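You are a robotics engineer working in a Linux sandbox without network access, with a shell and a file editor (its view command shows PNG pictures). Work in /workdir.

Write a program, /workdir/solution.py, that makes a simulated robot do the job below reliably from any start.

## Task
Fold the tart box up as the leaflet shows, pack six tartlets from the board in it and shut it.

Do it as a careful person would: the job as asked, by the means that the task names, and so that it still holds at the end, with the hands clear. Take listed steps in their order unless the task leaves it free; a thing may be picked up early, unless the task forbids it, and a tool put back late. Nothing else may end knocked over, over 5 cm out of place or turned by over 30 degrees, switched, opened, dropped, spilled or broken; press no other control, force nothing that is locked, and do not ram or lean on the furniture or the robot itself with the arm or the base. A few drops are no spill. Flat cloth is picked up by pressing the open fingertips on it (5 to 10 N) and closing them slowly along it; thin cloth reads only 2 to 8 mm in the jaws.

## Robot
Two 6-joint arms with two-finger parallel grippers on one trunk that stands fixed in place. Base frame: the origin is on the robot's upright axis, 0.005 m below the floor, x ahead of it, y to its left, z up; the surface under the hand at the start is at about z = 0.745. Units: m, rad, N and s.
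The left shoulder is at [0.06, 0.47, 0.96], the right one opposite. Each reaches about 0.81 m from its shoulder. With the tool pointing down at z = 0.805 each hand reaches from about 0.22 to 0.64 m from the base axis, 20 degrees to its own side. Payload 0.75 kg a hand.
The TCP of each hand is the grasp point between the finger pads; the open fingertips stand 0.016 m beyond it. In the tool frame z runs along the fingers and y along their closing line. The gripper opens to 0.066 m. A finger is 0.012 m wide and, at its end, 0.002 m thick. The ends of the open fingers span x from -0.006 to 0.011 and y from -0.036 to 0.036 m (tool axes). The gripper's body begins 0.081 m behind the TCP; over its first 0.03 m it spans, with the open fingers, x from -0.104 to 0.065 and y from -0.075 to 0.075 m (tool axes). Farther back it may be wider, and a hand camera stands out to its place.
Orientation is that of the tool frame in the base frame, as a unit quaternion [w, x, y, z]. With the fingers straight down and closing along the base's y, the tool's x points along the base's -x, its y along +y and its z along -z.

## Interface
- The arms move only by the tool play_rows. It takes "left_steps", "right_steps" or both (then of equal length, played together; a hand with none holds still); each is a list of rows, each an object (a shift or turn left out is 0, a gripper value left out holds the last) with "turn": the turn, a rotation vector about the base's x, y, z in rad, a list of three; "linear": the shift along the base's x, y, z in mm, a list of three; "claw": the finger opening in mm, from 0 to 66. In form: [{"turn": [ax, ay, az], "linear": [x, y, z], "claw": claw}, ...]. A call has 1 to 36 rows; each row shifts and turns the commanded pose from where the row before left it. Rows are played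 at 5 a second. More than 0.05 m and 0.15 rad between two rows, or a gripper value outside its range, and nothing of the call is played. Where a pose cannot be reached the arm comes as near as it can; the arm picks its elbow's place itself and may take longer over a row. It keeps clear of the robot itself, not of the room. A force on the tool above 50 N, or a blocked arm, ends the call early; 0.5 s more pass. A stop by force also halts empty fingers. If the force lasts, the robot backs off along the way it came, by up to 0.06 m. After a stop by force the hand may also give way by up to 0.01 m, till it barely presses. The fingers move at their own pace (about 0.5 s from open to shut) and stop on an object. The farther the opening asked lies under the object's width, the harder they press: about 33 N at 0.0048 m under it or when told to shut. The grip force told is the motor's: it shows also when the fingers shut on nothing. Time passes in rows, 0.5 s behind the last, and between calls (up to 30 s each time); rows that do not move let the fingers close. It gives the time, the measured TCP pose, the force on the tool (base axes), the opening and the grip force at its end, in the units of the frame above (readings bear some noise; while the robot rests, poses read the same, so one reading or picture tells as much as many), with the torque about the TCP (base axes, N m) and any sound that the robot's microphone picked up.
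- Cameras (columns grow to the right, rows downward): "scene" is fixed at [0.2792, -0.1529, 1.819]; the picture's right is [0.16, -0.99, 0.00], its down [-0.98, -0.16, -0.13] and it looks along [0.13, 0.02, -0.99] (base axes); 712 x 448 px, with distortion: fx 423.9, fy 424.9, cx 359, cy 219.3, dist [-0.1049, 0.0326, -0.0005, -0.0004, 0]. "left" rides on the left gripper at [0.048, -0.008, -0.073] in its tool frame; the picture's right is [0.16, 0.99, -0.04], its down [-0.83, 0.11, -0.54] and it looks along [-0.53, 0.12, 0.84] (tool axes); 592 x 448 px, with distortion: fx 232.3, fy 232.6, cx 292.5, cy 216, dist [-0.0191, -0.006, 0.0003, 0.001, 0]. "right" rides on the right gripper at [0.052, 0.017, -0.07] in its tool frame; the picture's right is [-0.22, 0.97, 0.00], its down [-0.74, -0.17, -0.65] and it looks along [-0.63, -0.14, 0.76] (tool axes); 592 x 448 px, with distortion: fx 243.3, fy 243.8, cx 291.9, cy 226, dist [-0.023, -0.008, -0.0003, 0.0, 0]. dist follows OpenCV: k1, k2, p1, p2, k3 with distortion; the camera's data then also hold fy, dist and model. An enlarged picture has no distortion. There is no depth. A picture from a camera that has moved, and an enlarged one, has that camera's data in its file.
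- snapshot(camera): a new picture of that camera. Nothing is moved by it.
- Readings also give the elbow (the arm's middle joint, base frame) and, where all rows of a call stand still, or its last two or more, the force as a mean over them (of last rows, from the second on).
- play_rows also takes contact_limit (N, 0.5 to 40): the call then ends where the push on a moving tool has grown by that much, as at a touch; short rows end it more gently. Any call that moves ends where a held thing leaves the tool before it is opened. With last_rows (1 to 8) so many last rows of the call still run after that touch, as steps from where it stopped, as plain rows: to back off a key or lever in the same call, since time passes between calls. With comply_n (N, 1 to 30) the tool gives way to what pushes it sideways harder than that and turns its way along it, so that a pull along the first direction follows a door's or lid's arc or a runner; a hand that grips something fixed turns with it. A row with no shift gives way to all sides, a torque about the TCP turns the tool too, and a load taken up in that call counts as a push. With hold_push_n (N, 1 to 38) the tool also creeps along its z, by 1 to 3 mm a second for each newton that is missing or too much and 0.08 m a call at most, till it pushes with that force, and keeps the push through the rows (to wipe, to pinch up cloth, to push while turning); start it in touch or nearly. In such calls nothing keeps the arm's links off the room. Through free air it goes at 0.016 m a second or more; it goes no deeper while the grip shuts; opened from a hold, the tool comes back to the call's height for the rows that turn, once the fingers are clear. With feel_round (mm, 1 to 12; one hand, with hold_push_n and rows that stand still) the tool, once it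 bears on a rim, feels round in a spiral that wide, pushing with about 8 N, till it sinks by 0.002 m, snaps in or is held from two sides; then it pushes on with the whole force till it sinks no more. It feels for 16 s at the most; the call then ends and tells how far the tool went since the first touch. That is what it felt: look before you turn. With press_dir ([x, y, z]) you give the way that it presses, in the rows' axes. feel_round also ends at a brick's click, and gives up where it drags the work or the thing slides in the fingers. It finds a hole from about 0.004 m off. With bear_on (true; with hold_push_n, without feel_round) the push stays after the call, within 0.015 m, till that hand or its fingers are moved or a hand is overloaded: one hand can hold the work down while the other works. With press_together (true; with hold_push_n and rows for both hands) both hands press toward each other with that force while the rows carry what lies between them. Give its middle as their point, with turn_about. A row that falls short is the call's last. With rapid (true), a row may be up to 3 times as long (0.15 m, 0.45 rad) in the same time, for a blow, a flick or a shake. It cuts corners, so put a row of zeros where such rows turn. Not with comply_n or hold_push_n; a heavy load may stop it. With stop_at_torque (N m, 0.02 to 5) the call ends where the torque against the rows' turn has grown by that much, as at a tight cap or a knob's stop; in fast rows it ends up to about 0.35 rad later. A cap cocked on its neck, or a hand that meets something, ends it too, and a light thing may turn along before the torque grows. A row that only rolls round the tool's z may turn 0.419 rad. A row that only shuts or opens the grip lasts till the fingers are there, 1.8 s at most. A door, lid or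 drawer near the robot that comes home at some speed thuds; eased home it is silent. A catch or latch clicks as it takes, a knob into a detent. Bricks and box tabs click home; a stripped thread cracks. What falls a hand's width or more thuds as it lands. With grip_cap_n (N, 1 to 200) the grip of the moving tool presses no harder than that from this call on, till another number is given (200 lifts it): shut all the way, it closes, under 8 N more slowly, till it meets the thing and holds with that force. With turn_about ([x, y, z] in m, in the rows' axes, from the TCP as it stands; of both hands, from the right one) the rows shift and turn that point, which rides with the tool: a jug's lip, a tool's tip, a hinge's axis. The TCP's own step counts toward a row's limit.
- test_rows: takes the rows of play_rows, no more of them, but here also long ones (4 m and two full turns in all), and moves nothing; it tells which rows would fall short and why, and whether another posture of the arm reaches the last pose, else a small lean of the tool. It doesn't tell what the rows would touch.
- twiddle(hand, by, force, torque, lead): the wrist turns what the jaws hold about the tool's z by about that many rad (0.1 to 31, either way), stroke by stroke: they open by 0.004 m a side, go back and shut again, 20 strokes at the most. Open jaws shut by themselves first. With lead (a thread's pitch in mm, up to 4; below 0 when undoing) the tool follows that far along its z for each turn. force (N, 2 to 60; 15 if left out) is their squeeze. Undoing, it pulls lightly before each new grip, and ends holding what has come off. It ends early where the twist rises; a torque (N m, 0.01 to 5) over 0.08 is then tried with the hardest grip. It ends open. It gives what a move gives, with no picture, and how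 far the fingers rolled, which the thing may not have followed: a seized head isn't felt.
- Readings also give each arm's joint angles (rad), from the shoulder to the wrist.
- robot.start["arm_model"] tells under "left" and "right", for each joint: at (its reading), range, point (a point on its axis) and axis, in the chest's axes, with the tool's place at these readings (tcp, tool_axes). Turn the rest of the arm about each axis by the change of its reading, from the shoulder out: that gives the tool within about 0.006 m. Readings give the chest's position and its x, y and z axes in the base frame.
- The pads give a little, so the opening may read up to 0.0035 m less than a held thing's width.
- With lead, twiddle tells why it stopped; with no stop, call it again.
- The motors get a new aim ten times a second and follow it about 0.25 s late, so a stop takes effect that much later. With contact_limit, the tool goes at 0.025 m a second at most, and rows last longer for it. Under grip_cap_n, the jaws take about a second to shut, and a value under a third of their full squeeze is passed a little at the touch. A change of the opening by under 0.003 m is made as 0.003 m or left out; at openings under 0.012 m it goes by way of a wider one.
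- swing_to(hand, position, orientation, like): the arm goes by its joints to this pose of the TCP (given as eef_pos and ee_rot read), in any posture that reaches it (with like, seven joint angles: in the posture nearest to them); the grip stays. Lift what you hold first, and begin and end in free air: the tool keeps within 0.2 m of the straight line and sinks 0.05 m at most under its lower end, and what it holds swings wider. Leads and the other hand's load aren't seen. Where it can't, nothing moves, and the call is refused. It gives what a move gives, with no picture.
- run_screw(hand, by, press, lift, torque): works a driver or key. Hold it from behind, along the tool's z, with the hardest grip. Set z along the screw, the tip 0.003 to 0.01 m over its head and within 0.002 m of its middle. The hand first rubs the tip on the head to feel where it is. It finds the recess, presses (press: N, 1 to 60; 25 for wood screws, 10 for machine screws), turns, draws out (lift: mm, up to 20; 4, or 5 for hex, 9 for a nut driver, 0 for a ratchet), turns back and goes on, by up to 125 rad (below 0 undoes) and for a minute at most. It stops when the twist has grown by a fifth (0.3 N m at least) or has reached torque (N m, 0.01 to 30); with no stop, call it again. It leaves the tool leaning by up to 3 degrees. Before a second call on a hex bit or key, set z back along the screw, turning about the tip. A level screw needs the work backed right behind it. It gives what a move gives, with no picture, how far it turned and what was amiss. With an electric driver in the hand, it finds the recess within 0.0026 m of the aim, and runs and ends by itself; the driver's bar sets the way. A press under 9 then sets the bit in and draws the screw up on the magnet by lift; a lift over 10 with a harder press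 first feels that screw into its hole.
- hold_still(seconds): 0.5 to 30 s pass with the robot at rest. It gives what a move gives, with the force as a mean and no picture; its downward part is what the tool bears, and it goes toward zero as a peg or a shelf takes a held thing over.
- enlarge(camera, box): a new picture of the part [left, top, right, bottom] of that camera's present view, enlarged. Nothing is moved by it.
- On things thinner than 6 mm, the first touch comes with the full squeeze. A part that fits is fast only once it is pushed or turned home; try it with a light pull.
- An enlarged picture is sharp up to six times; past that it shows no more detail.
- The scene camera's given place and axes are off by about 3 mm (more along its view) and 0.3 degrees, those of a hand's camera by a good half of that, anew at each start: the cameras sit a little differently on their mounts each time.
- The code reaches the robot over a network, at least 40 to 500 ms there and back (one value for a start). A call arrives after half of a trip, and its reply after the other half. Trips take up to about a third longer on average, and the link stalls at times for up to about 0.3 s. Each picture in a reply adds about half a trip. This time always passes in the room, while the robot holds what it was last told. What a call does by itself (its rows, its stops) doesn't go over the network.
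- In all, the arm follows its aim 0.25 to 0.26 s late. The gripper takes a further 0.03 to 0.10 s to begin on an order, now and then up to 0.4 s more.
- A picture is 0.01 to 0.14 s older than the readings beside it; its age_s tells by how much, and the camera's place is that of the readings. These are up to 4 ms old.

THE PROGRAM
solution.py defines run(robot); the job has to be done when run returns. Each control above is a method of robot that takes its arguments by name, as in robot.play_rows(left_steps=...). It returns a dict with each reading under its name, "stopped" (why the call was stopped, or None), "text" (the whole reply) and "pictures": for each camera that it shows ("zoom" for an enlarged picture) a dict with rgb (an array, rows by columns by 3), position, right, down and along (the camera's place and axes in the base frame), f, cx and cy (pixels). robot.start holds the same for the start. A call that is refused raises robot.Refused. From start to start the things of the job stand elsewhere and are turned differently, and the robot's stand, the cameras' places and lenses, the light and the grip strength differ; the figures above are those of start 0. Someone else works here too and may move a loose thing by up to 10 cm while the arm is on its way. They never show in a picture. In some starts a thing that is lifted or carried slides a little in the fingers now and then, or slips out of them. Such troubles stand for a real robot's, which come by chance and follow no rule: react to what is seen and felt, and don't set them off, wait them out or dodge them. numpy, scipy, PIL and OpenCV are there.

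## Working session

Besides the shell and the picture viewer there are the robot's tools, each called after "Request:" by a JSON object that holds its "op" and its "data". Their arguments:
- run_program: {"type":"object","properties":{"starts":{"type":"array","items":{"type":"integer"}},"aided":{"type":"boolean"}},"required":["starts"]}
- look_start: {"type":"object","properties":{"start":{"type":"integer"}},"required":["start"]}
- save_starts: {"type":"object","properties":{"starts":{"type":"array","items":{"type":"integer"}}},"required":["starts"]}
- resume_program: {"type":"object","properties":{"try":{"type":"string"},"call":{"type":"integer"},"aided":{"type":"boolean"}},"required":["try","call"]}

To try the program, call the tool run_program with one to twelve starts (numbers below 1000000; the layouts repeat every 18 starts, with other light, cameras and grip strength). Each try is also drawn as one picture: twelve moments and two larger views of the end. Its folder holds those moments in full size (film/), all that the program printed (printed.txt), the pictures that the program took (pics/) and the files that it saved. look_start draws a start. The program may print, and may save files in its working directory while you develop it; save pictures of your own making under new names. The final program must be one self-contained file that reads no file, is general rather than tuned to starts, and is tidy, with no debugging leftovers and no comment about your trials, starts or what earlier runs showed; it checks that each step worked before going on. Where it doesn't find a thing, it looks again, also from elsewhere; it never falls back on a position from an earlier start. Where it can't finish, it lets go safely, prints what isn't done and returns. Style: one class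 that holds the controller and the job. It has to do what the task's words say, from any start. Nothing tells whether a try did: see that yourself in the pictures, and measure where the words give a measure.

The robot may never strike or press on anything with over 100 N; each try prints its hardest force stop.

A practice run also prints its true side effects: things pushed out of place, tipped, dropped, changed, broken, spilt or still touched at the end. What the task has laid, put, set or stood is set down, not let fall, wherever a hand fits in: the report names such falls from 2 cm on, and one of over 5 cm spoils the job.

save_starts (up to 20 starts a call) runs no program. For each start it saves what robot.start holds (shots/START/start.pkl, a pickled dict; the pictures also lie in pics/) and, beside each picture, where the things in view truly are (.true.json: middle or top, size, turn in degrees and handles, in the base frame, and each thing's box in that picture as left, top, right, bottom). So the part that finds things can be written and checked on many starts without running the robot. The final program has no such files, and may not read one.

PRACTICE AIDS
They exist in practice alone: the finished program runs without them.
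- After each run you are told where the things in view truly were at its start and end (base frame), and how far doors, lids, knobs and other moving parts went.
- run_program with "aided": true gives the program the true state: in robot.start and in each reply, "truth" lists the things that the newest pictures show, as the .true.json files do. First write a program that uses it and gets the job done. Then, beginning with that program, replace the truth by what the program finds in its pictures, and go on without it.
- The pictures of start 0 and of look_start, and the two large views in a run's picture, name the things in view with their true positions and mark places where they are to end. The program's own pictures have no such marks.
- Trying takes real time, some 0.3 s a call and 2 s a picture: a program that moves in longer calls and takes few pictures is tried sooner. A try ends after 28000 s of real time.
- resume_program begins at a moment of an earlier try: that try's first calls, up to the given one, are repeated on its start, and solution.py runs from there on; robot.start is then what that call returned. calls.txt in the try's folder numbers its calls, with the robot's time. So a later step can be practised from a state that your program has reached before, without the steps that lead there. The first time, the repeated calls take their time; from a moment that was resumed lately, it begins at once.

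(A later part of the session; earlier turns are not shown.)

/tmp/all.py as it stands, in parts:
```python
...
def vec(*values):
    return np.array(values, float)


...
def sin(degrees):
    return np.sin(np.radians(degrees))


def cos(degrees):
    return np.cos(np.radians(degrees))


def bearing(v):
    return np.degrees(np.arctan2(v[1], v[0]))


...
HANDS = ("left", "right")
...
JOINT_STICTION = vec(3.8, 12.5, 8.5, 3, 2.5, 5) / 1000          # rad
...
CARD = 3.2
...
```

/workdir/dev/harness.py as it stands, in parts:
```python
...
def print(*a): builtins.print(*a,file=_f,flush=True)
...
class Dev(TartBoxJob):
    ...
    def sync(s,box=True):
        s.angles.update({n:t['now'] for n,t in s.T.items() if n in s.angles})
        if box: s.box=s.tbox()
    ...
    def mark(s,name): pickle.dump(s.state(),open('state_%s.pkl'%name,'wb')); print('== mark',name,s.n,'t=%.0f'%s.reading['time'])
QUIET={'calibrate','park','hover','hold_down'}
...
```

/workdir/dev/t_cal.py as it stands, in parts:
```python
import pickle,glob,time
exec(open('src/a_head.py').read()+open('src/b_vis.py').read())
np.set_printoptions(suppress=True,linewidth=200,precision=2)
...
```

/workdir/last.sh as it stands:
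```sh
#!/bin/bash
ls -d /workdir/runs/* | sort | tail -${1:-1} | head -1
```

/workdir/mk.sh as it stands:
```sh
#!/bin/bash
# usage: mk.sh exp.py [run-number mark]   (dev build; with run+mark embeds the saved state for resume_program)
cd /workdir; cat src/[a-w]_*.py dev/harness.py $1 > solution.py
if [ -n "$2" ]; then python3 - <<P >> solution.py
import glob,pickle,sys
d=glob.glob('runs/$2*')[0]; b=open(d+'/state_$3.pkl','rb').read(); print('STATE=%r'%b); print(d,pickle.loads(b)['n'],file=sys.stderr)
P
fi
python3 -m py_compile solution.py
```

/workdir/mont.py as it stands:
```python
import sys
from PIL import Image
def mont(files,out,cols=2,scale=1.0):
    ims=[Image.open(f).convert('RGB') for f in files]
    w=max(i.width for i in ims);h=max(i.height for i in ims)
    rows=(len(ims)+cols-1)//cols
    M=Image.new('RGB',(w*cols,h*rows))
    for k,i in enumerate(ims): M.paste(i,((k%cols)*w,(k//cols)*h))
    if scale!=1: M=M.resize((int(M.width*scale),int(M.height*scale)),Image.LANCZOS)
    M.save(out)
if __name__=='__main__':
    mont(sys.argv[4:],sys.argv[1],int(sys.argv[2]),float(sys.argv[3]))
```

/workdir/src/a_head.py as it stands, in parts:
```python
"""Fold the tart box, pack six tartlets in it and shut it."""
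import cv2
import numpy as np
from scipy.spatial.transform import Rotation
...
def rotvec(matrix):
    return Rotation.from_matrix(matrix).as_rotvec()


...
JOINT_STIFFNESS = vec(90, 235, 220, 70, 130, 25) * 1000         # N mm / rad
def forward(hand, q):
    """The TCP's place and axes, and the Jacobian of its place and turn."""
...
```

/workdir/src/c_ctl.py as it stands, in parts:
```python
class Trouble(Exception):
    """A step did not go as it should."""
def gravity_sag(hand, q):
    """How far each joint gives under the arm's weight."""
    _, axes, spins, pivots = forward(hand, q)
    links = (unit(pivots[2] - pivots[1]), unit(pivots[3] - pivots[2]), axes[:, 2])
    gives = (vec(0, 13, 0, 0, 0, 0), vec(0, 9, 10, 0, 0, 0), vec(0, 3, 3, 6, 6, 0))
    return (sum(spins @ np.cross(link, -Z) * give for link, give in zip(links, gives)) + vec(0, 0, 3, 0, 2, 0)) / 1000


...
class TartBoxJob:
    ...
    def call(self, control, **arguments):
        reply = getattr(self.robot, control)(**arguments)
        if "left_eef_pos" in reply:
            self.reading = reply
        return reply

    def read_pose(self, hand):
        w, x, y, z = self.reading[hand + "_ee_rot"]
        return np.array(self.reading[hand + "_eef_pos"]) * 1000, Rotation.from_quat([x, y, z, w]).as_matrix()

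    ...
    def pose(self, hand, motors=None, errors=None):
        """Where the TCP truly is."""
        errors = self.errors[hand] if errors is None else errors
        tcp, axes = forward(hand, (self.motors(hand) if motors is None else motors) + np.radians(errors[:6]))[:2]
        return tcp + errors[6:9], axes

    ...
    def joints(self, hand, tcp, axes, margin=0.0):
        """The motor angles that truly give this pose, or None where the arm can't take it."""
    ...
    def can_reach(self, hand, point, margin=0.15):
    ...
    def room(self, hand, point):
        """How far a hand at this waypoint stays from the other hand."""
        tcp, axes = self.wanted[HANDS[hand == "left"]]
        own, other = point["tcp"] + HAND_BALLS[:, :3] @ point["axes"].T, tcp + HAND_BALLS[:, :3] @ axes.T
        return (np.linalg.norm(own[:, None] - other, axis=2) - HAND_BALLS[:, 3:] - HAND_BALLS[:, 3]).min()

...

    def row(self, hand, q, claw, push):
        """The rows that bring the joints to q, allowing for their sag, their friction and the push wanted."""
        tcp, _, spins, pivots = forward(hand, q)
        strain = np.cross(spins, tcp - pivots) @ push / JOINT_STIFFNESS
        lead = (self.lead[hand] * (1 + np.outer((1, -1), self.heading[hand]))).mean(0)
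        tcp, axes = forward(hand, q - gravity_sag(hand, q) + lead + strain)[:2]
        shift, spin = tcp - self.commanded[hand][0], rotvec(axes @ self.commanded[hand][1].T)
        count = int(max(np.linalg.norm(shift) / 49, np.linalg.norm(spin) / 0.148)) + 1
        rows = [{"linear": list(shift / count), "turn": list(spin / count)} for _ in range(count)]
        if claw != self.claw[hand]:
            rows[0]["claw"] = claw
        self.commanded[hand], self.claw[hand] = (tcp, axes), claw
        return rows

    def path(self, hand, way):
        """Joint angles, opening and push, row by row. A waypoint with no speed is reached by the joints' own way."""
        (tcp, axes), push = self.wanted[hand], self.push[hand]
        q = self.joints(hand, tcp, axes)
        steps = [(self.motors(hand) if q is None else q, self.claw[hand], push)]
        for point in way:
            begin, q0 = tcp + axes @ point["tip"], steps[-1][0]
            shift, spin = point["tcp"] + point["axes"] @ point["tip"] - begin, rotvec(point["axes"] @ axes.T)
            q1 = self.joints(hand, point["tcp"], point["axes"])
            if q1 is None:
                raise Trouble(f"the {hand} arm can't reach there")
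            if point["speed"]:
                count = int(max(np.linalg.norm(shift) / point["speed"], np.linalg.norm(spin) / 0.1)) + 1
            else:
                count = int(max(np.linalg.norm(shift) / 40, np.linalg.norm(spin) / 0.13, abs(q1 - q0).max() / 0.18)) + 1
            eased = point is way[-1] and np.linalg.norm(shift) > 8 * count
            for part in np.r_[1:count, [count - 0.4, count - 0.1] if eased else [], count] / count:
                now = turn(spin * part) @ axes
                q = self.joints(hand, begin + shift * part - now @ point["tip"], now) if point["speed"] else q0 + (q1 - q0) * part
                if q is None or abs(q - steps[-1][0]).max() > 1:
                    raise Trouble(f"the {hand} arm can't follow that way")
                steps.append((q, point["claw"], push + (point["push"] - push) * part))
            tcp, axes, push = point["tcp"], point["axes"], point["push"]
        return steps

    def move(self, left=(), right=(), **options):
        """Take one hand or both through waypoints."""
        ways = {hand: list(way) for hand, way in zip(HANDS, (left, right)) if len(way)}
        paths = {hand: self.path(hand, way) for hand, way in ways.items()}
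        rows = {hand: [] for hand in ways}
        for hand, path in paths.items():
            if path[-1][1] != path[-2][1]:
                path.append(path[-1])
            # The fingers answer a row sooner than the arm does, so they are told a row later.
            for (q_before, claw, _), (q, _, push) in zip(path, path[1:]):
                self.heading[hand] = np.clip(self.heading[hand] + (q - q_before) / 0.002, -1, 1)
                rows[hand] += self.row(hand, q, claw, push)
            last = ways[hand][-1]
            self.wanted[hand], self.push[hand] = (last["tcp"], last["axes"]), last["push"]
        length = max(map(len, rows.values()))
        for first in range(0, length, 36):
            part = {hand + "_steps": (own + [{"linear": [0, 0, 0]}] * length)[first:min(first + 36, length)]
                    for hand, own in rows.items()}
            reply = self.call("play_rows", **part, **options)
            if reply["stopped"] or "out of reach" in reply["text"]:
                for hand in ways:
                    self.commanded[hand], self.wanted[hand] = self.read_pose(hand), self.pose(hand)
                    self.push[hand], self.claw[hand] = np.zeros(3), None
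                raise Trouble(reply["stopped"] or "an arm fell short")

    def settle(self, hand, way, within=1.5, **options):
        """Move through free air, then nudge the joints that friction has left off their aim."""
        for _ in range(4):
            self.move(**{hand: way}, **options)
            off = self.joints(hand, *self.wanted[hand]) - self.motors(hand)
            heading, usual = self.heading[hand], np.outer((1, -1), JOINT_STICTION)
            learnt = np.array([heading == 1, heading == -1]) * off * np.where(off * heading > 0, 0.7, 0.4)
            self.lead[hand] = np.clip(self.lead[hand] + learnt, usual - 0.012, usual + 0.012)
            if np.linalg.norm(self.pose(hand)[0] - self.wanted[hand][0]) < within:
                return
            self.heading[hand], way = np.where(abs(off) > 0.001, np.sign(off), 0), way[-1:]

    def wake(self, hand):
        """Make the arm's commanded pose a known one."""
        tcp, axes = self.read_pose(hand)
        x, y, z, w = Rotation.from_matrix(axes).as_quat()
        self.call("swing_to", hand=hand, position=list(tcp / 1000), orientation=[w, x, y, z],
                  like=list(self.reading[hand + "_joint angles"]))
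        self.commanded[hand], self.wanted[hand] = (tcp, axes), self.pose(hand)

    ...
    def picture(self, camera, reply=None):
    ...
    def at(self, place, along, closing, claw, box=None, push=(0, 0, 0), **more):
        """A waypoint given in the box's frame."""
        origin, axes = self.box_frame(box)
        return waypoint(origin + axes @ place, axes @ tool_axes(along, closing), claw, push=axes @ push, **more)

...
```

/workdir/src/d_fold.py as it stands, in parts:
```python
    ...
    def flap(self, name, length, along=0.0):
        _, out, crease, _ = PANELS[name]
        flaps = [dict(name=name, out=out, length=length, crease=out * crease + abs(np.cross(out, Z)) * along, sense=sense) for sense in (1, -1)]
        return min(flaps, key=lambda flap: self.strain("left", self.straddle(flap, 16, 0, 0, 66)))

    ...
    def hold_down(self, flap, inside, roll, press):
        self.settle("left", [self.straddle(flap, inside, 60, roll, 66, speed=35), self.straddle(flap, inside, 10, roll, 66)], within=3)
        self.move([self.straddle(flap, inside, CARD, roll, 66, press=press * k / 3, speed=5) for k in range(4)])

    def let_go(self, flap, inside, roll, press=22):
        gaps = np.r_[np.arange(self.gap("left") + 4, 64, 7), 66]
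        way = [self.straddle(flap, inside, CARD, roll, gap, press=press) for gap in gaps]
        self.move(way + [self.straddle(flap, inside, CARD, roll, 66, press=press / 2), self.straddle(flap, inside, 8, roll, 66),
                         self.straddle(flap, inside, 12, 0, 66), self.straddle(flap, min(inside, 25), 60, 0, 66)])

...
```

Request:
{"op": "resume_program", "data": {"try": "035_start12", "call": 154, "aided": true}}

```text
start 12: the program ran to its end; ended at 409 s after 17 calls; force stops 0; side effects: tart box inner is still touched; picture: runs/037_start12/film.png
truly, at the start (base frame, m): tart box middle [0.401, 0.203, 0.748], turned 17.0 degrees; tartlet middle [0.444, -0.282, 0.769], turned -179.0 degrees; tart box inside top [0.4, 0.205, 0.75], turned 17.0 degrees; tartlet middle [0.501, -0.198, 0.769], turned -59.0 degrees; tartlet middle [0.411, -0.204, 0.769], turned -67.0 degrees; tartlet middle [0.58, -0.148, 0.769], turned 57.0 degrees; tartlet middle [0.498, -0.091, 0.769], turned -15.0 degrees; tartlet middle [0.424, -0.144, 0.769], turned 8.0 degrees; tart box left front ear middle [0.319, 0.06, 0.748], turned to -0.0 degrees (shut 90.0, open 0.0); board middle [0.479, -0.18, 0.753], turned -45.0 degrees; tart box left side middle [0.286, 0.168, 0.748], turned to 0.0 degrees (shut 90.0, open 0.0); tart box front wall middle [0.433, 0.098, 0.748], turned to -0.0 degrees (shut 90.0, open 0.0); tart box wall top middle [0.441, 0.072, 0.748], turned to -0.0 degrees (shut 90.0, open 0.0); tart box inner wall middle [0.449, 0.047, 0.748], turned to 0.0 degrees (shut 90.0, open 0.0); tart box left back ear middle [0.254, 0.272, 0.748], turned to 0.0 degrees (shut 90.0, open 0.0); tart box right front ear middle [0.549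, 0.131, 0.748], turned to -0.0 degrees (shut 90.0, open 0.0)
truly, at the end (base frame, m): tart box middle [0.403, 0.207, 0.748], turned 10.0 degrees; tartlet middle [0.444, -0.282, 0.769], turned -179.0 degrees; tart box inside top [0.403, 0.209, 0.75], turned 10.0 degrees; tartlet middle [0.501, -0.198, 0.769], turned -59.0 degrees; tartlet middle [0.411, -0.204, 0.769], turned -67.0 degrees; tartlet middle [0.58, -0.148, 0.769], turned 57.0 degrees; tartlet middle [0.498, -0.091, 0.769], turned -15.0 degrees; tartlet middle [0.424, -0.144, 0.769], turned 8.0 degrees; tart box left front ear middle [0.335, 0.127, 0.778], turned to 124.1 degrees (shut 90.0, open 0.0); tart box wall top middle [0.417, 0.127, 0.798], turned to 3.8 degrees (shut 90.0, open 0.0); tart box inner wall middle [0.413, 0.15, 0.803], turned to 76.7 degrees (shut 90.0, open 0.0); tart box front wall middle [0.417, 0.124, 0.772], turned to 96.1 degrees (shut 90.0, open 0.0); tart box left side middle [0.301, 0.189, 0.771], turned to 72.7 degrees (shut 90.0, open 0.0); tart box left back ear middle [0.282, 0.297, 0.77], turned to -0.6 degrees (shut 90.0, open 0.0); tart box back wall middle [0.384, 0.316, 0.748], turned to -0.0 degrees (shut 90.0, open 0.0); tart box right side middle [0.507, 0.225, 0.77], turned to 66.4 degrees (shut 90.0, open 0.0)
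truly, parts that move: tart box left front ear turns from 90 (shut) to 0 (open) degrees: -0 at the start, -0 to 124.1 on the way, 124.1 at the end; tart box left side turns from 90 (shut) to 0 (open) degrees: 0 at the start, 0 to 72.7 on the way, 72.7 at the end; tart box front wall turns from 90 (shut) to 0 (open) degrees: -0 at the start, -0 to 96.1 on the way, 96.1 at the end; tart box wall top turns from 90 (shut) to 0 (open) degrees: -0 at the start, -0 to 3.8 on the way, 3.8 at the end; tart box inner wall turns from 90 (shut) to 0 (open) degrees: 0 at the start, 0 to 84 on the way, 76.7 at the end; tart box left back ear turns from 90 (shut) to 0 (open) degrees: 0 at the start, -0.6 to 0 on the way, -0.6 at the end; tart box right front ear turns from 90 (shut) to 0 (open) degrees: -0 at the start, -0 to 132.9 on the way, 132.9 at the end; tart box right side turns from 90 (shut) to 0 (open) degrees: 60.6 at the start, 57.8 to 66.4 on the way, 66.4 at the end
```

```bash
cd /workdir && cat $(./last.sh)/out.txt; ls $(./last.sh)/pics
```

```text
159 exp: R(-71.5 -141.9 2.7) F(-6 -16 3) g0.0/26 
160 exp: R(-71.1 -140.5 13.4) F(-2 -12 -4) g0.0/26 fw=11
161 exp: R(-71.2 -134.9 27.4) F(-1 -11 -3) g0.0/26 box=(0 1 0) fw=27
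162 exp: R(-70.2 -125.1 40.5) F(-4 -12 3) g0.0/25 fw=40 iw=84 rfe=66 rs=60
163 exp: R(-70.1 -116.6 47.8) F(-9 -17 11) g0.0/25 lfe=71 ls=67 fw=51 rfe=79 rs=58
164 exp: R(-70.0 -102.1 54.6) F(-6 -14 12) g0.0/25 lfe=85 fw=67 iw=83 rfe=96
165 exp: R(-70.2 -87.3 57.6) F(-6 -10 13) g0.0/25 lfe=106 ls=68 fw=83 iw=80 rfe=114 rs=60
166 exp: R(-70.0 -81.0 57.9) F(-5 -10 14) g0.0/26 lfe=115 ls=70 fw=90 iw=78 rfe=123 rs=63
168 exp: R(-70.2 -75.8 57.1) F(-6 -9 23) g0.0/26 lfe=123 ls=72 fw=95 iw=77 rs=66
169 exp: L(-32.5 53.2 112.4) F(1 0 -4) g65.9/0 lfe=124 ls=73 fw=96 rfe=133
== mark S1 171 t=409
== mark end 171 t=409
210_left.json
210_left.png
213_left.json
213_left.png
214_right.json
214_right.png
```

```bash
cd /workdir && d=$(./last.sh); python3 mont.py /tmp/m.png 2 1 $d/pics/210_left.png $d/pics/214_right.png
```

```text
(no output)
```

View /tmp/m.png

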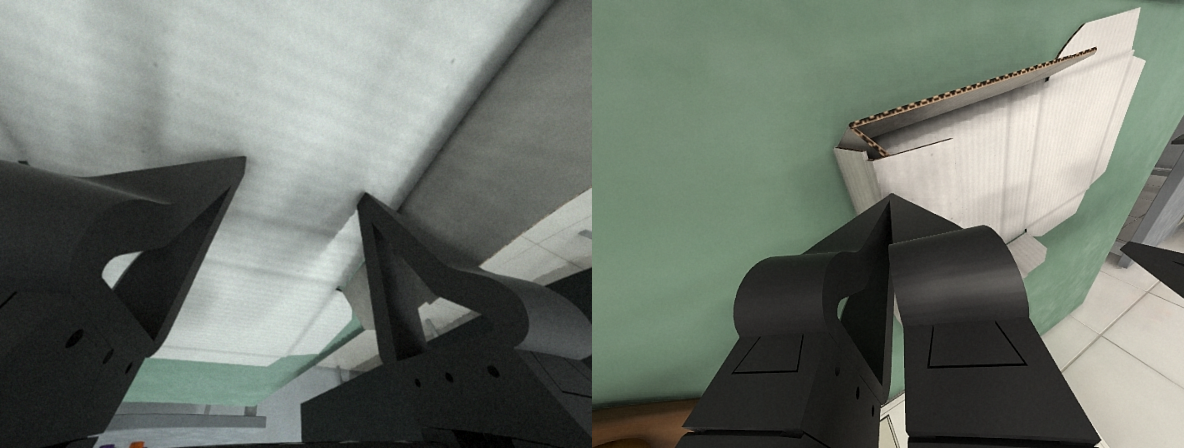

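```bash
cd /workdir
cat > dev/x4.py <<'E'
QUIET|={'hold_base'}
def exp(g):
    g.sync()
    x=-70
    P=lambda s,z,lean,**k: g.at(vec(x,s-86.5,z),Y*sin(lean)-Z*cos(lean),Y,0,**k)
    def A(a,N,T):
        r=vec(0,-cos(a),sin(a)); t=vec(0,sin(a),cos(a)); p=r*57
        return P(p[1],p[2]+1.6,np.interp(a,(0,90),(40,30)),push=-r*N+t*T,speed=5)
    g.move(right=[A(95,20,2),A(90,20,2)])
    def L(s,z,gap,sense,lean=0,claw=None,**k):
        return g.at(vec(70,s-86.5,z),-Z*cos(lean)-X*sin(lean),Y*sense,gap if claw is None else claw,finger=sense,gap=gap,**k)
    for se in (1,-1):
        for le in (0,10): p=L(38,40,44,se,le); print(se,le,g.can_reach('left',p,0),g.room('left',p),g.joints('left',p['tcp'],p['axes']))
    se=max((1,-1),key=lambda se:g.room('left',L(38,40,44,se)))
    g.quiet=True; g.settle('left',[dict(L(60,130,44,se),speed=0),L(38,75,44,se)],within=3); g.quiet=False
    g.picture('left')
    for s,z,f in [(38,58,0),(38,53,2),(38,48,4),(38,44,8),(37,40,10)]:
        g.move([L(s,z,44,se,push=-Z*f,speed=4)])
    g.picture('left'); g.picture('right'); g.mark('S2')
E
./mk.sh dev/x4.py 037 S1
```

```text
runs/037_start12 171
```

Request:
{"op": "resume_program", "data": {"try": "037_start12", "call": 171, "aided": true}}

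```text
start 12: the program ran to its end; ended at 422 s after 11 calls; force stops 0; side effects: tart box inner is still touched; picture: runs/038_start12/film.png
truly, at the start (base frame, m): tart box middle [0.401, 0.203, 0.748], turned 17.0 degrees; tartlet middle [0.444, -0.282, 0.769], turned -179.0 degrees; tart box inside top [0.4, 0.205, 0.75], turned 17.0 degrees; tartlet middle [0.501, -0.198, 0.769], turned -59.0 degrees; tartlet middle [0.411, -0.204, 0.769], turned -67.0 degrees; tartlet middle [0.58, -0.148, 0.769], turned 57.0 degrees; tartlet middle [0.498, -0.091, 0.769], turned -15.0 degrees; tartlet middle [0.424, -0.144, 0.769], turned 8.0 degrees; tart box left front ear middle [0.319, 0.06, 0.748], turned to -0.0 degrees (shut 90.0, open 0.0); board middle [0.479, -0.18, 0.753], turned -45.0 degrees; tart box left side middle [0.286, 0.168, 0.748], turned to 0.0 degrees (shut 90.0, open 0.0); tart box front wall middle [0.433, 0.098, 0.748], turned to -0.0 degrees (shut 90.0, open 0.0); tart box wall top middle [0.441, 0.072, 0.748], turned to -0.0 degrees (shut 90.0, open 0.0); tart box inner wall middle [0.449, 0.047, 0.748], turned to 0.0 degrees (shut 90.0, open 0.0); tart box left back ear middle [0.254, 0.272, 0.748], turned to 0.0 degrees (shut 90.0, open 0.0); tart box right front ear middle [0.549, 0.131, 0.748], turned to -0.0 degrees (shut 90.0, open 0.0)
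truly, at the end (base frame, m): tart box middle [0.411, 0.2, 0.748], turned 9.0 degrees; tartlet middle [0.444, -0.282, 0.769], turned -179.0 degrees; tart box inside top [0.411, 0.202, 0.75], turned 9.0 degrees; tartlet middle [0.501, -0.198, 0.769], turned -59.0 degrees; tartlet middle [0.411, -0.204, 0.769], turned -67.0 degrees; tartlet middle [0.58, -0.148, 0.769], turned 57.0 degrees; tartlet middle [0.498, -0.091, 0.769], turned -15.0 degrees; tartlet middle [0.424, -0.144, 0.769], turned 8.0 degrees; tart box left front ear middle [0.344, 0.121, 0.777], turned to 121.4 degrees (shut 90.0, open 0.0); tart box right front ear middle [0.505, 0.152, 0.777], turned to 135.1 degrees (shut 90.0, open 0.0); tart box inner wall middle [0.42, 0.142, 0.802], turned to 82.3 degrees (shut 90.0, open 0.0); tart box wall top middle [0.424, 0.119, 0.798], turned to 2.9 degrees (shut 90.0, open 0.0); tart box right side middle [0.514, 0.217, 0.77], turned to 69.9 degrees (shut 90.0, open 0.0); tart box front wall middle [0.424, 0.116, 0.772], turned to 94.5 degrees (shut 90.0, open 0.0); tart box left side middle [0.31, 0.184, 0.771], turned to 75.6 degrees (shut 90.0, open 0.0); tart box right back ear middle [0.497, 0.325, 0.77], turned to 0.0 degrees (shut 90.0, open 0.0)
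truly, parts that move: tart box left front ear turns from 90 (shut) to 0 (open) degrees: -0 at the start, -0 to 124.1 on the way, 121.4 at the end; tart box left side turns from 90 (shut) to 0 (open) degrees: 0 at the start, 0 to 75.6 on the way, 75.6 at the end; tart box front wall turns from 90 (shut) to 0 (open) degrees: -0 at the start, -0 to 96.1 on the way, 94.5 at the end; tart box wall top turns from 90 (shut) to 0 (open) degrees: -0 at the start, -0 to 3.8 on the way, 2.9 at the end; tart box inner wall turns from 90 (shut) to 0 (open) degrees: 0 at the start, 0 to 84 on the way, 82.3 at the end; tart box left back ear turns from 90 (shut) to 0 (open) degrees: 0 at the start, -0.6 to 0 on the way, -0.6 at the end; tart box right front ear turns from 90 (shut) to 0 (open) degrees: -0 at the start, -0 to 135.1 on the way, 135.1 at the end; tart box right side turns from 90 (shut) to 0 (open) degrees: 60.6 at the start, 57.8 to 69.9 on the way, 69.9 at the end
```

```bash
cd /workdir && cat $(./last.sh)/out.txt; ls $(./last.sh)/pics
```

```text
172 exp: R(-70.6 -89.7 57.9) F(5 3 16) g0.0/26 box=(0 0 0) lfe=101 ls=68 fw=82 wt=4 iw=78 rfe=109
1 0 True -2.16907974567944 [-0.6  0.8  1.2 -0.1  1.1 -0.8]
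1 10 True 14.9151985447063 [-0.6  0.9  1.  -0.2  1.3 -0.7]
-1 0 True -15.761121778383021 [-0.6  0.8  1.2 -0.1  1.1  2.3]
-1 10 True 8.254212650466528 [-0.6  0.9  1.1 -0.2  1.3  2.4]
176 exp: L(68.9 -47.4 67.3)(68.7 -94.2 67.3) F(-4 3 14) g44.8/2 lfe=100 ls=69 iw=79 rs=60
177 exp: L(68.6 -47.1 66.5)(68.4 -93.9 66.6) F(-3 3 20) g44.8/2 lfe=101 iw=80 rfe=111 rs=61
178 exp: L(68.9 -46.3 65.3)(68.8 -93.4 65.3) F(-8 7 26) g45.1/4 lfe=102 ls=70 fw=83 iw=81 rfe=112
179 exp: L(68.8 -40.4 60.4)(68.9 -88.2 59.8) F(-8 9 28) g45.8/6 lfe=112 ls=72 fw=89 wt=3 iw=82 rfe=123 rs=65
180 exp: L(74.8 -42.8 55.1)(75.0 -89.9 55.1) F(-11 12 28) g45.1/4 box=(7 -8 -1) lfe=122 ls=76 fw=95 rfe=135 rs=70
== mark S2 182 t=421
== mark end 182 t=421
215_right.json
215_right.png
219_left.json
219_left.png
225_left.json
225_left.png
226_right.json
226_right.png
```

```bash
cd /workdir
ls runs/024_start12; cut -c1-170 runs/024_start12/out.txt | tail -22; tail -32 runs/024_start12/solution.py | cut -c1-220
```

```text
calls.txt
film
film.png
log.pkl
out.txt
pics
printed.txt
solution.py
12 roll: L(79.3 -0.3 2.5) B(141.1 0.1 15.3) F(10.9 -7.4 25.1) g61.1/10 box[ 5 -5  1] y17 t0 rs=19
13 roll: L(79.1 -0.8 2.8) B(130.8 -0.4 32.9) F(10.9 -6.3 23.5) g57.9/9 rs=43.2
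14 rel: L(79.5 -0.3 10.2) B(147.4 -0.5 9.7) F(-5.8 4.4 1.8) g65.9/0 rs=16.3
16 press: L(79.3 -0.6 2.0) B(146.8 -0.5 -0.5) F(-2.0 3.9 31.5) g65.6/0 box[ 6 -5  1] y17 t0 rs=16.3
17 pinch: L(79.4 -0.7 2.3) B(141.6 -0.5 -0.2) F(6.9 -5.0 28.8) g60.2/10 rs=16.8
18 roll: L(79.0 -0.8 2.8) B(136.1 -0.7 17.6) F(11.3 -7.4 21.9) g57.0/10 rs=40.7
19 roll: L(78.6 -1.2 2.8) B(124.2 -1.2 31.4) F(11.3 -6.7 20.6) g51.8/8 rs=64.8
20 rel: L(81.1 0.9 9.4) B(148.7 0.9 10.0) F(-5.3 4.8 1.7) g65.6/0 box[ 4 -4  1] y17 t0 rs=29.6
22 press: L(78.1 -1.0 2.2) B(145.1 -0.5 2.1) F(6.2 -4.1 28.8) g65.0/0 box[ 6 -5  1] y17 t0 rs=29.6
23 bend58: L(78.0 -0.8 2.3) B(124.2 -0.5 2.0) F(11.4 -7.6 20.9) g44.2/2 rs=51.7
24 bend92: L(75.1 -0.2 2.7) B(107.6 0.1 14.6) F(10.6 -7.3 19.4) g32.6/0 box[ 3 -4  1] y18 t0 rs=86.5
25 bend124: L(74.4 -0.9 2.8) B(88.5 -1.0 14.5) F(8.4 -2.6 26.5) g16.3/0 rs=123.1
26 rel: L(78.7 1.5 11.1) B(146.6 1.5 11.2) F(-4.6 4.6 1.2) g65.9/0 box[-8 -3  1] y16 t0 rs=64.4
28 press: L(56.2 1.3 2.4) B(123.8 1.7 1.7) F(-1.9 3.3 30.4) g65.6/0 box[ 6 -5  1] y16 t0 rs=64.4
29 bend97: L(55.8 0.9 2.9) B(101.1 1.5 23.2) F(9.1 -6.6 20.7) g47.7/0 rs=97.4
30 bend132: L(56.0 0.6 2.8) B(78.8 0.4 21.9) F(7.3 -3.8 26.1) g27.8/0 rs=134
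31 bend167: L(60.6 1.9 4.7) B(71.8 1.8 14.4) F(7.5 -4.0 27.5) g12.8/10 box[-2 -4  1] y16 t0 rfe=-18.7 rs=145.1 rbe=-19
32 rel: L(57.6 0.5 11.2) B(125.5 0.9 11.5) F(-4.4 3.8 1.5) g65.9/0 box[-16  -3   1] y15 t0 rfe=-5.8 rs=78.4 rbe=-5.9
33 up: L(57.8 -0.4 101.1) B(125.7 0.2 101.2) F(1.3 -1.1 -3.4) g65.9/0 rfe=-5.8 rs=78.4 rbe=-5.9
  !! ["left hand out of reach, approached as far as the arm can: row 4 (row 4: the arm would meet the robot's body; short by 0.011 m and 0.017 rad)"]
37 press: L(-80.0 -1.2 3.4) B(-147.8 -1.0 1.3) F(-0.6 4.2 10.3) g65.9/0 box[ 6 -5  1] y15 t0 rs=78.4
ABORT
    def release(s,a,psi):
        P=s.P; g0=s.gp(); n=int((66-g0)/8)+1
        s.mv('rel',[P(a,3.2,psi,g0+2,min(g0+5,66),F=14)]*2+[P(a,6,psi,x) for x in np.linspace(min(g0+5,66),66,n+1)]+[P(a,9,0,66)])
    def lift(s,top,cap=10,F=30):
        P=s.P; th0=s.ang(); a=63.5-s.L*np.cos(rad(th0))-2*np.sin(rad(th0)); s.press(a,-1.7,F)
        hB=max(s.L*np.sin(rad(th0))-.7,0)
        s.mv('pinch',[P(a,3.2,-1.7,s.stick(a,th0,hB)[1],0,F=F,push=2)]*7,grip_cap_n=cap)
        way=[s.stick(a,th,hB) for th in np.arange(th0+2,90,3)]; way=[w for w in way if w[0]<top]
        for part in (way[:len(way)//2],way[len(way)//2:]):
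            s.mv('roll',[P(a,3.2,*w,0,F=F,push=2+w[0]/7) for w in part]); psi,gap=part[-1]
            if s.gp()<gap-10: break
        s.release(a,psi)
    def bend(s,end,F=28,amax=99,top=40):
        P=s.P; th0=s.ang(); a=min(60-s.L*np.cos(rad(th0)),amax); s.press(a,0,F)
        way=[(0,66,th0)]
        for th in np.arange(th0,end+.1,.5):
            psi=np.clip((th-65)*.75,0,top); gap=min(s.slide(a,th,psi),way[-1][1])
            if way[-1][1]-gap>=3 or psi-way[-1][0]>4 or th>end-.4: way.append((psi,gap,th))
        for part in np.array_split(way[1:],3):
            s.mv('bend%d'%part[-1][2],[P(a,3.2,p,x,F=F,push=np.interp(th,[30,125,175],[2,7,2])) for p,x,th in part],grip_cap_n=200)
        s.release(a,way[-1][0])
def exp(g):
    setup(g); g.swing('right',A(.35,-.4,.95),DOWN)
    for sx,name in ((1,'right side'),(-1,'left side')):
        f=Flap(g,name,(96.5*sx,0,0),(sx,0,0),47.2,sx); f.goto()
        for k in range(5):
            if f.ang()>24: break
            f.lift(33,cap=11.5)
        f.bend(125)
        if f.ang()<50: return
        f.bend(168)
        f.mv('up',[f.P(40,100,0,66)])
```

```bash
cd /workdir && grep -n "mark\|bend" runs/029_start12/out.txt | cut -c1-150; cat > dev/x5.py <<'E'
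def exp(g):
    g.lead={h:np.outer((1,-1),JOINT_STICTION) for h in HANDS}; g.sync()
    f=g.flap('right side',47.2); S=g.straddle
    g.hold_down(f,43,0,28)
    g.move([S(f,43,CARD,r,gp,None,28,4) for r,gp in zip(np.linspace(0,40,12),np.linspace(64,26,12))],grip_cap_n=200)
    # now B presses the flap down while A lifts away
    def B(a,r,roll,gap,F):
        out,sense=f['out'],f['sense']; n=out*sin(a)-Z*cos(a)
        return g.at(f['crease']+Z*1.6+(out*cos(a)+Z*sin(a))*r+n*1.6,out*sin(roll)-Z*cos(roll),sense*(out*cos(roll)+Z*sin(roll)),gap,finger=sense,push=-Z*F,speed=3)
    g.move([B(140,26,35,26,8),B(145,26,25,30,8)])
    for a,ro,F in ((150,15,12),(155,10,18),(160,5,24),(165,0,30)):
        g.move([B(a,26,ro,30,F)]*2)
    g.picture('left')
    g.move([B(a,26,0,30,0) for a in (150,135)]+[g.at(vec(75,0,90),-Z,X*f['sense'],30,finger=f['sense'])])
E
./mk.sh dev/x5.py 029 s1
```

```text
17:67 bend: L(84.3 3.7 2.1)(92.1 3.6 8.8) F(7 -3 31) g8.3/0 box=(-10 3 1) rs=118
20:== mark s1 70 t=165
50:120 bend: L(-74.7 1.8 2.8)(-86.5 1.6 12.7) F(-5 3 30) g13.4/2 box=(1 -0 0) ls=134
53:== mark s2 123 t=289
54:== mark end 123 t=289runs/029_start12 70
```

Request:
{"op": "resume_program", "data": {"try": "029_start12", "call": 70, "aided": true}}

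```text
start 12: the program ran to its end; ended at 182 s after 10 calls; force stops 0; side effects: none; picture: runs/039_start12/film.png
truly, at the start (base frame, m): tart box middle [0.401, 0.203, 0.748], turned 17.0 degrees; tartlet middle [0.444, -0.282, 0.769], turned -179.0 degrees; tart box inside top [0.4, 0.205, 0.75], turned 17.0 degrees; tartlet middle [0.501, -0.198, 0.769], turned -59.0 degrees; tartlet middle [0.411, -0.204, 0.769], turned -67.0 degrees; tartlet middle [0.58, -0.148, 0.769], turned 57.0 degrees; tartlet middle [0.498, -0.091, 0.769], turned -15.0 degrees; tartlet middle [0.424, -0.144, 0.769], turned 8.0 degrees; tart box left front ear middle [0.319, 0.06, 0.748], turned to -0.0 degrees (shut 90.0, open 0.0); board middle [0.479, -0.18, 0.753], turned -45.0 degrees; tart box left side middle [0.286, 0.168, 0.748], turned to 0.0 degrees (shut 90.0, open 0.0); tart box front wall middle [0.433, 0.098, 0.748], turned to -0.0 degrees (shut 90.0, open 0.0); tart box wall top middle [0.441, 0.072, 0.748], turned to -0.0 degrees (shut 90.0, open 0.0); tart box inner wall middle [0.449, 0.047, 0.748], turned to 0.0 degrees (shut 90.0, open 0.0); tart box left back ear middle [0.254, 0.272, 0.748], turned to 0.0 degrees (shut 90.0, open 0.0); tart box right front ear middle [0.549, 0.131, 0.748], turned to -0.0 degrees (shut 90.0, open 0.0)
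truly, at the end (base frame, m): tart box middle [0.336, 0.192, 0.748], turned 15.0 degrees; tartlet middle [0.444, -0.282, 0.769], turned -179.0 degrees; tart box inside top [0.335, 0.194, 0.75], turned 15.0 degrees; tartlet middle [0.501, -0.198, 0.769], turned -59.0 degrees; tartlet middle [0.411, -0.204, 0.769], turned -67.0 degrees; tartlet middle [0.58, -0.148, 0.769], turned 57.0 degrees; tartlet middle [0.498, -0.091, 0.769], turned -15.0 degrees; tartlet middle [0.424, -0.144, 0.769], turned 8.0 degrees; tart box right side middle [0.432, 0.218, 0.772], turned to 82.5 degrees (shut 90.0, open 0.0); tart box right front ear middle [0.463, 0.11, 0.771], turned to -4.3 degrees (shut 90.0, open 0.0); tart box right back ear middle [0.405, 0.324, 0.771], turned to -4.4 degrees (shut 90.0, open 0.0); tart box front wall middle [0.365, 0.086, 0.748], turned to 0.1 degrees (shut 90.0, open 0.0); tart box back wall middle [0.307, 0.299, 0.748], turned to -0.0 degrees (shut 90.0, open 0.0); tart box wall top middle [0.372, 0.06, 0.748], turned to -0.1 degrees (shut 90.0, open 0.0); tart box inner wall middle [0.378, 0.034, 0.748], turned to -0.0 degrees (shut 90.0, open 0.0); tart box left side middle [0.22, 0.161, 0.748], turned to 0.1 degrees (shut 90.0, open 0.0)
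truly, parts that move: tart box left front ear turns from 90 (shut) to 0 (open) degrees: -0 at the start, -0 to 0.1 on the way, 0.1 at the end; tart box left side turns from 90 (shut) to 0 (open) degrees: 0 at the start, 0 to 0.1 on the way, 0.1 at the end; tart box front wall turns from 90 (shut) to 0 (open) degrees: -0 at the start, -0 to 0.4 on the way, 0.1 at the end; tart box wall top turns from 90 (shut) to 0 (open) degrees: -0 at the start, -0.1 to -0 on the way, -0.1 at the end; tart box inner wall turns from 90 (shut) to 0 (open) degrees: 0 at the start, -0.1 to 0 on the way, -0 at the end; tart box left back ear turns from 90 (shut) to 0 (open) degrees: 0 at the start, 0 to 0 on the way, 0 at the end; tart box right front ear turns from 90 (shut) to 0 (open) degrees: -0 at the start, -17 to -0 on the way, -4.3 at the end; tart box lid flap turns from 90 (shut) to 0 (open) degrees: 0 at the start, 0 to 0 on the way, 0 at the end
```

```bash
cd /workdir && cat $(./last.sh)/out.txt; ls $(./last.sh)/pics
```

```text
73 exp: L(54.7 0.1 2.1)(76.6 -0.1 20.5) F(2 2 32) g26.6/3 box=(0 0 0) rfe=-8 rs=139 rbe=-8
74 exp: L(82.7 0.3 18.3)(53.3 0.1 4.5) F(2 -1 3) g30.4/3 rfe=-1 rs=135 rbe=-1
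75 exp: L(82.8 0.3 16.6)(51.6 0.2 8.0) F(2 2 8) g30.4/3 rfe=-2 rs=136 rbe=-2
76 exp: L(83.5 0.2 13.9)(51.4 0.2 7.7) F(3 2 18) g30.7/4 box=(-1 0 0) rfe=-5 rs=139 rbe=-5
77 exp: L(83.6 0.3 12.4)(51.1 0.2 8.9) F(2 2 24) g30.7/4 rfe=-10 rs=142 rbe=-11
78 exp: L(83.2 0.3 11.7)(50.8 0.4 10.9) F(-0 3 31) g30.4/3 rfe=-16 rs=144 rbe=-17
80 exp: L(75.3 -1.2 89.1)(43.9 -1.4 89.0) F(1 0 -4) g29.4/0 box=(-24 2 -3) rfe=-4 rs=82 rbe=-4
== mark end 80 t=182
093_left.json
093_left.png
104_left.json
104_left.png
```

```bash
cd /workdir && cat > dev/x5.py <<'E'
def exp(g):
    g.lead={h:np.outer((1,-1),JOINT_STICTION) for h in HANDS}; g.sync()
    f=g.flap('right side',47.2); S=g.straddle
    g.hold_down(f,43,0,28)
    way=[S(f,43,CARD,r,gp,None,28,4) for r,gp in zip(np.linspace(0,42,12),np.linspace(64,27,12))]
    g.move(way,grip_cap_n=200)
    more=[]
    for a in (150,158,166,174):
        b=vec(43+28*cos(a),28*sin(a)-1); more.append(S(f,43,CARD,bearing(b),np.hypot(*b)-1,None,33,0))
        g.move(more[-1:]*2)
    g.move(more[::-1]+way[::-1]); g.let_go(f,43,0)
E
./mk.sh dev/x5.py 029 s1
```

```text
runs/029_start12 70
```

Request:
{"op": "resume_program", "data": {"try": "029_start12", "call": 70, "aided": true}}

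```text
start 12: the program ran to its end; ended at 175 s after 5 calls; force stops 0; side effects: tart box right side is still touched; picture: runs/040_start12/film.png
truly, at the start (base frame, m): tart box middle [0.401, 0.203, 0.748], turned 17.0 degrees; tartlet middle [0.444, -0.282, 0.769], turned -179.0 degrees; tart box inside top [0.4, 0.205, 0.75], turned 17.0 degrees; tartlet middle [0.501, -0.198, 0.769], turned -59.0 degrees; tartlet middle [0.411, -0.204, 0.769], turned -67.0 degrees; tartlet middle [0.58, -0.148, 0.769], turned 57.0 degrees; tartlet middle [0.498, -0.091, 0.769], turned -15.0 degrees; tartlet middle [0.424, -0.144, 0.769], turned 8.0 degrees; tart box left front ear middle [0.319, 0.06, 0.748], turned to -0.0 degrees (shut 90.0, open 0.0); board middle [0.479, -0.18, 0.753], turned -45.0 degrees; tart box left side middle [0.286, 0.168, 0.748], turned to 0.0 degrees (shut 90.0, open 0.0); tart box front wall middle [0.433, 0.098, 0.748], turned to -0.0 degrees (shut 90.0, open 0.0); tart box wall top middle [0.441, 0.072, 0.748], turned to -0.0 degrees (shut 90.0, open 0.0); tart box inner wall middle [0.449, 0.047, 0.748], turned to 0.0 degrees (shut 90.0, open 0.0); tart box left back ear middle [0.254, 0.272, 0.748], turned to 0.0 degrees (shut 90.0, open 0.0); tart box right front ear middle [0.549, 0.131, 0.748], turned to -0.0 degrees (shut 90.0, open 0.0)
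truly, at the end (base frame, m): tart box middle [0.359, 0.198, 0.748], turned 18.0 degrees; tartlet middle [0.444, -0.282, 0.769], turned -179.0 degrees; tart box inside top [0.359, 0.2, 0.75], turned 18.0 degrees; tartlet middle [0.501, -0.198, 0.769], turned -59.0 degrees; tartlet middle [0.411, -0.204, 0.769], turned -67.0 degrees; tartlet middle [0.58, -0.148, 0.769], turned 57.0 degrees; tartlet middle [0.498, -0.091, 0.769], turned -15.0 degrees; tartlet middle [0.424, -0.144, 0.769], turned 8.0 degrees; tart box right side middle [0.435, 0.223, 0.765], turned to 134.0 degrees (shut 90.0, open 0.0); tart box right front ear middle [0.47, 0.116, 0.765], turned to -1.3 degrees (shut 90.0, open 0.0); tart box right back ear middle [0.402, 0.327, 0.765], turned to -1.3 degrees (shut 90.0, open 0.0); tart box front wall middle [0.393, 0.093, 0.748], turned to 0.1 degrees (shut 90.0, open 0.0); tart box back wall middle [0.325, 0.303, 0.748], turned to 0.0 degrees (shut 90.0, open 0.0); tart box wall top middle [0.401, 0.068, 0.748], turned to -0.1 degrees (shut 90.0, open 0.0); tart box inner wall middle [0.409, 0.042, 0.748], turned to -0.1 degrees (shut 90.0, open 0.0); tart box left side middle [0.245, 0.161, 0.748], turned to 0.1 degrees (shut 90.0, open 0.0)
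truly, parts that move: tart box left front ear turns from 90 (shut) to 0 (open) degrees: -0 at the start, -0 to -0 on the way, -0 at the end; tart box left side turns from 90 (shut) to 0 (open) degrees: 0 at the start, 0 to 0.1 on the way, 0.1 at the end; tart box front wall turns from 90 (shut) to 0 (open) degrees: -0 at the start, -0 to 0.2 on the way, 0.1 at the end; tart box wall top turns from 90 (shut) to 0 (open) degrees: -0 at the start, -0.1 to -0 on the way, -0.1 at the end; tart box inner wall turns from 90 (shut) to 0 (open) degrees: 0 at the start, -0.1 to 0 on the way, -0.1 at the end; tart box left back ear turns from 90 (shut) to 0 (open) degrees: 0 at the start, 0 to 0 on the way, 0 at the end; tart box right front ear turns from 90 (shut) to 0 (open) degrees: -0 at the start, -5.7 to -0 on the way, -1.3 at the end; tart box right side turns from 90 (shut) to 0 (open) degrees: 62.8 at the start, 62.8 to 137.8 on the way, 134 at the end
```

```bash
cd /workdir && cat $(./last.sh)/out.txt
```

```text
74 exp: L(54.8 -1.3 2.0)(76.5 -1.4 21.5) F(5 -2 30) g27.2/0 box=(0 0 0) rfe=-6 rs=138 rbe=-6
  !! ['stopped in row 1 (left hand): the held thing left the tool; the commanded pose is now the measured one']
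75 exp: L(56.6 -0.9 3.9)(79.1 -1.4 22.9) F(1 1 2) g27.5/2 rfe=-1 rs=134 rbe=-1
TROUBLE stopped in row 1 (left hand): the held thing left the tool; the commanded pose is now the measured one ['run', 'exp', 'move', 'move']
== mark end 75 t=175
```

```bash
cd /workdir && python3 - <<'E'
import re
s=open('src/c_ctl.py').read()
a=s.index('    def row(self'); b=s.index('    def path(self')
s=s[:a]+'''    def command(self, hand, q, push):
        """The pose to command so that the joints come to q, allowing for their sag, their friction and the push wanted."""
        tcp, _, spins, pivots = forward(hand, q)
        strain = np.cross(spins, tcp - pivots) @ push / JOINT_STIFFNESS
        lead = (self.lead[hand] * (1 + np.outer((1, -1), self.heading[hand]))).mean(0)
        return forward(hand, q - gravity_sag(hand, q) + lead + strain)[:2]

    def play(self, commands, options):
        """Play as many of the commands (for each hand: place, axes, opening) as one call takes. Returns the rest, and why it stopped."""
        rows, done = {hand + "_steps": [] for hand in commands[0]}, []
        for number, command in enumerate(commands):
            steps = {hand: (tcp - self.commanded[hand][0], rotvec(axes @ self.commanded[hand][1].T)) for hand, (tcp, axes, _) in command.items()}
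            count = int(max(max(np.linalg.norm(shift) / 49, np.linalg.norm(spin) / 0.148) for shift, spin in steps.values())) + 1
            if len(done) + count > 36:
                break
            for hand, (tcp, axes, claw) in command.items():
                row = {"linear": list(steps[hand][0] / count), "turn": list(steps[hand][1] / count)}
                rows[hand + "_steps"] += [row if claw in (None, self.claw[hand]) else dict(row, claw=claw)] + [row] * (count - 1)
                self.commanded[hand], self.claw[hand] = (tcp, axes), claw
            done += [number] * count
        reply = self.call("play_rows", **rows, **options)
        if "out of reach" in reply["text"]:
            for hand in commands[0]:
                self.wake(hand)
            return commands, "an arm fell short"
        if not reply["stopped"]:
            return commands[done[-1] + 1:], None
        for hand in commands[0]:
            self.commanded[hand], self.claw[hand] = self.read_pose(hand), None
        row = re.search(r"stopped in row (\\d+)", reply["text"])
        return commands[done[:int(row[1]) if row else None][-1]:], reply["stopped"]

'''+s[b:]
a=s.index('    def move(self'); b=s.index('    def settle(self')
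s=s[:a]+'''    def move(self, left=(), right=(), carrying=False, **options):
        """Take one hand or both through waypoints."""
        ways = {hand: list(way) for hand, way in zip(HANDS, (left, right)) if len(way)}
        paths = {hand: self.path(hand, way) for hand, way in ways.items()}
        tracks = {hand: [] for hand in ways}
        for hand, path in paths.items():
            if path[-1][1] != path[-2][1]:
                path.append(path[-1])
            # The fingers answer a row sooner than the arm does, so they are told a row later.
            for (q_before, claw, _), (q, _, push) in zip(path, path[1:]):
                self.heading[hand] = np.clip(self.heading[hand] + (q - q_before) / 0.002, -1, 1)
                tracks[hand].append((*self.command(hand, q, push), claw))
            last = ways[hand][-1]
            self.wanted[hand], self.push[hand] = (last["tcp"], last["axes"]), last["push"]
        commands = [{hand: track[min(k, len(track) - 1)] for hand, track in tracks.items()} for k in range(max(map(len, tracks.values())))]
        stops = 0
        while commands:
            commands, why = self.play(commands, options)
            stops += bool(why)
            # Card that parts from a finger while it is being folded stops a call too; the fold then goes on.
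            if why and (carrying or stops > 4 or "left the tool" not in why):
                for hand in ways:
                    self.wanted[hand], self.push[hand] = self.pose(hand), np.zeros(3)
                raise Trouble(why)

'''+s[b:]
open('src/c_ctl.py','w').write(s)
s=open('src/a_head.py').read().replace('import cv2\n','import re\n\nimport cv2\n'); open('src/a_head.py','w').write(s)
E
./mk.sh dev/x5.py 029 s1
```

```text
runs/029_start12 70
```

Request:
{"op": "resume_program", "data": {"try": "029_start12", "call": 70, "aided": true}}

```text
start 12: the program ran to its end; ended at 187 s after 10 calls; force stops 0; side effects: none; picture: runs/041_start12/film.png
truly, at the start (base frame, m): tart box middle [0.401, 0.203, 0.748], turned 17.0 degrees; tartlet middle [0.444, -0.282, 0.769], turned -179.0 degrees; tart box inside top [0.4, 0.205, 0.75], turned 17.0 degrees; tartlet middle [0.501, -0.198, 0.769], turned -59.0 degrees; tartlet middle [0.411, -0.204, 0.769], turned -67.0 degrees; tartlet middle [0.58, -0.148, 0.769], turned 57.0 degrees; tartlet middle [0.498, -0.091, 0.769], turned -15.0 degrees; tartlet middle [0.424, -0.144, 0.769], turned 8.0 degrees; tart box left front ear middle [0.319, 0.06, 0.748], turned to -0.0 degrees (shut 90.0, open 0.0); board middle [0.479, -0.18, 0.753], turned -45.0 degrees; tart box left side middle [0.286, 0.168, 0.748], turned to 0.0 degrees (shut 90.0, open 0.0); tart box front wall middle [0.433, 0.098, 0.748], turned to -0.0 degrees (shut 90.0, open 0.0); tart box wall top middle [0.441, 0.072, 0.748], turned to -0.0 degrees (shut 90.0, open 0.0); tart box inner wall middle [0.449, 0.047, 0.748], turned to 0.0 degrees (shut 90.0, open 0.0); tart box left back ear middle [0.254, 0.272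, 0.748], turned to 0.0 degrees (shut 90.0, open 0.0); tart box right front ear middle [0.549, 0.131, 0.748], turned to -0.0 degrees (shut 90.0, open 0.0)
truly, at the end (base frame, m): tart box middle [0.359, 0.198, 0.748], turned 18.0 degrees; tartlet middle [0.444, -0.282, 0.769], turned -179.0 degrees; tart box inside top [0.358, 0.2, 0.75], turned 18.0 degrees; tartlet middle [0.501, -0.198, 0.769], turned -59.0 degrees; tartlet middle [0.411, -0.204, 0.769], turned -67.0 degrees; tartlet middle [0.58, -0.148, 0.769], turned 57.0 degrees; tartlet middle [0.498, -0.091, 0.769], turned -15.0 degrees; tartlet middle [0.424, -0.144, 0.769], turned 8.0 degrees; tart box right side middle [0.451, 0.228, 0.772], turned to 90.1 degrees (shut 90.0, open 0.0); tart box right front ear middle [0.498, 0.13, 0.772], turned to -32.0 degrees (shut 90.0, open 0.0); tart box right back ear middle [0.432, 0.333, 0.772], turned to -32.2 degrees (shut 90.0, open 0.0); tart box front wall middle [0.393, 0.093, 0.748], turned to 0.1 degrees (shut 90.0, open 0.0); tart box back wall middle [0.325, 0.303, 0.748], turned to 0.0 degrees (shut 90.0, open 0.0); tart box wall top middle [0.401, 0.068, 0.748], turned to -0.1 degrees (shut 90.0, open 0.0); tart box inner wall middle [0.409, 0.043, 0.748], turned to -0.1 degrees (shut 90.0, open 0.0); tart box right lid wing middle [0.397, 0.44, 0.748], turned to 0.1 degrees (shut 90.0, open 0.0)
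truly, parts that move: tart box left front ear turns from 90 (shut) to 0 (open) degrees: -0 at the start, -0 to -0 on the way, -0 at the end; tart box left side turns from 90 (shut) to 0 (open) degrees: 0 at the start, 0 to 0.1 on the way, 0.1 at the end; tart box front wall turns from 90 (shut) to 0 (open) degrees: -0 at the start, -0 to 0.2 on the way, 0.1 at the end; tart box wall top turns from 90 (shut) to 0 (open) degrees: -0 at the start, -0.1 to -0 on the way, -0.1 at the end; tart box inner wall turns from 90 (shut) to 0 (open) degrees: 0 at the start, -0.1 to 0 on the way, -0.1 at the end; tart box left back ear turns from 90 (shut) to 0 (open) degrees: 0 at the start, 0 to 0 on the way, 0 at the end; tart box right front ear turns from 90 (shut) to 0 (open) degrees: -0 at the start, -53.1 to -0 on the way, -32 at the end; tart box right side turns from 90 (shut) to 0 (open) degrees: 62.8 at the start, 62.8 to 154.7 on the way, 90.1 at the end
```

```bash
cd /workdir && cat $(./last.sh)/out.txt
```

```text
74 exp: L(55.7 -1.9 2.1)(76.6 -2.0 21.0) F(6 -3 28) g26.2/1 box=(0 0 0) rfe=-6 rs=138 rbe=-6
75 exp: L(58.1 -0.4 2.7)(78.1 -0.8 16.7) F(3 -1 22) g22.4/8 rfe=-18 rs=144 rbe=-18
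76 exp: L(57.9 -0.4 3.3)(77.4 -0.6 14.5) F(3 -3 22) g20.5/8 rfe=-28 rs=149 rbe=-29
77 exp: L(58.6 -0.3 6.4)(76.9 -0.4 13.4) F(1 1 28) g17.6/7 rfe=-37 rs=151 rbe=-37
78 exp: L(55.6 -0.2 8.3)(76.0 -0.5 11.2) F(-5 8 42) g18.6/18 rfe=-53 rs=155 rbe=-54
79 exp: L(54.7 -1.0 1.9)(119.4 -0.8 1.9) F(2 2 27) g62.7/0 rfe=-32 rs=90 rbe=-32
80 let_go: L(71.0 -2.7 60.4)(138.6 -2.5 60.3) F(-0 -1 -3) g65.6/0 
== mark end 80 t=187
```

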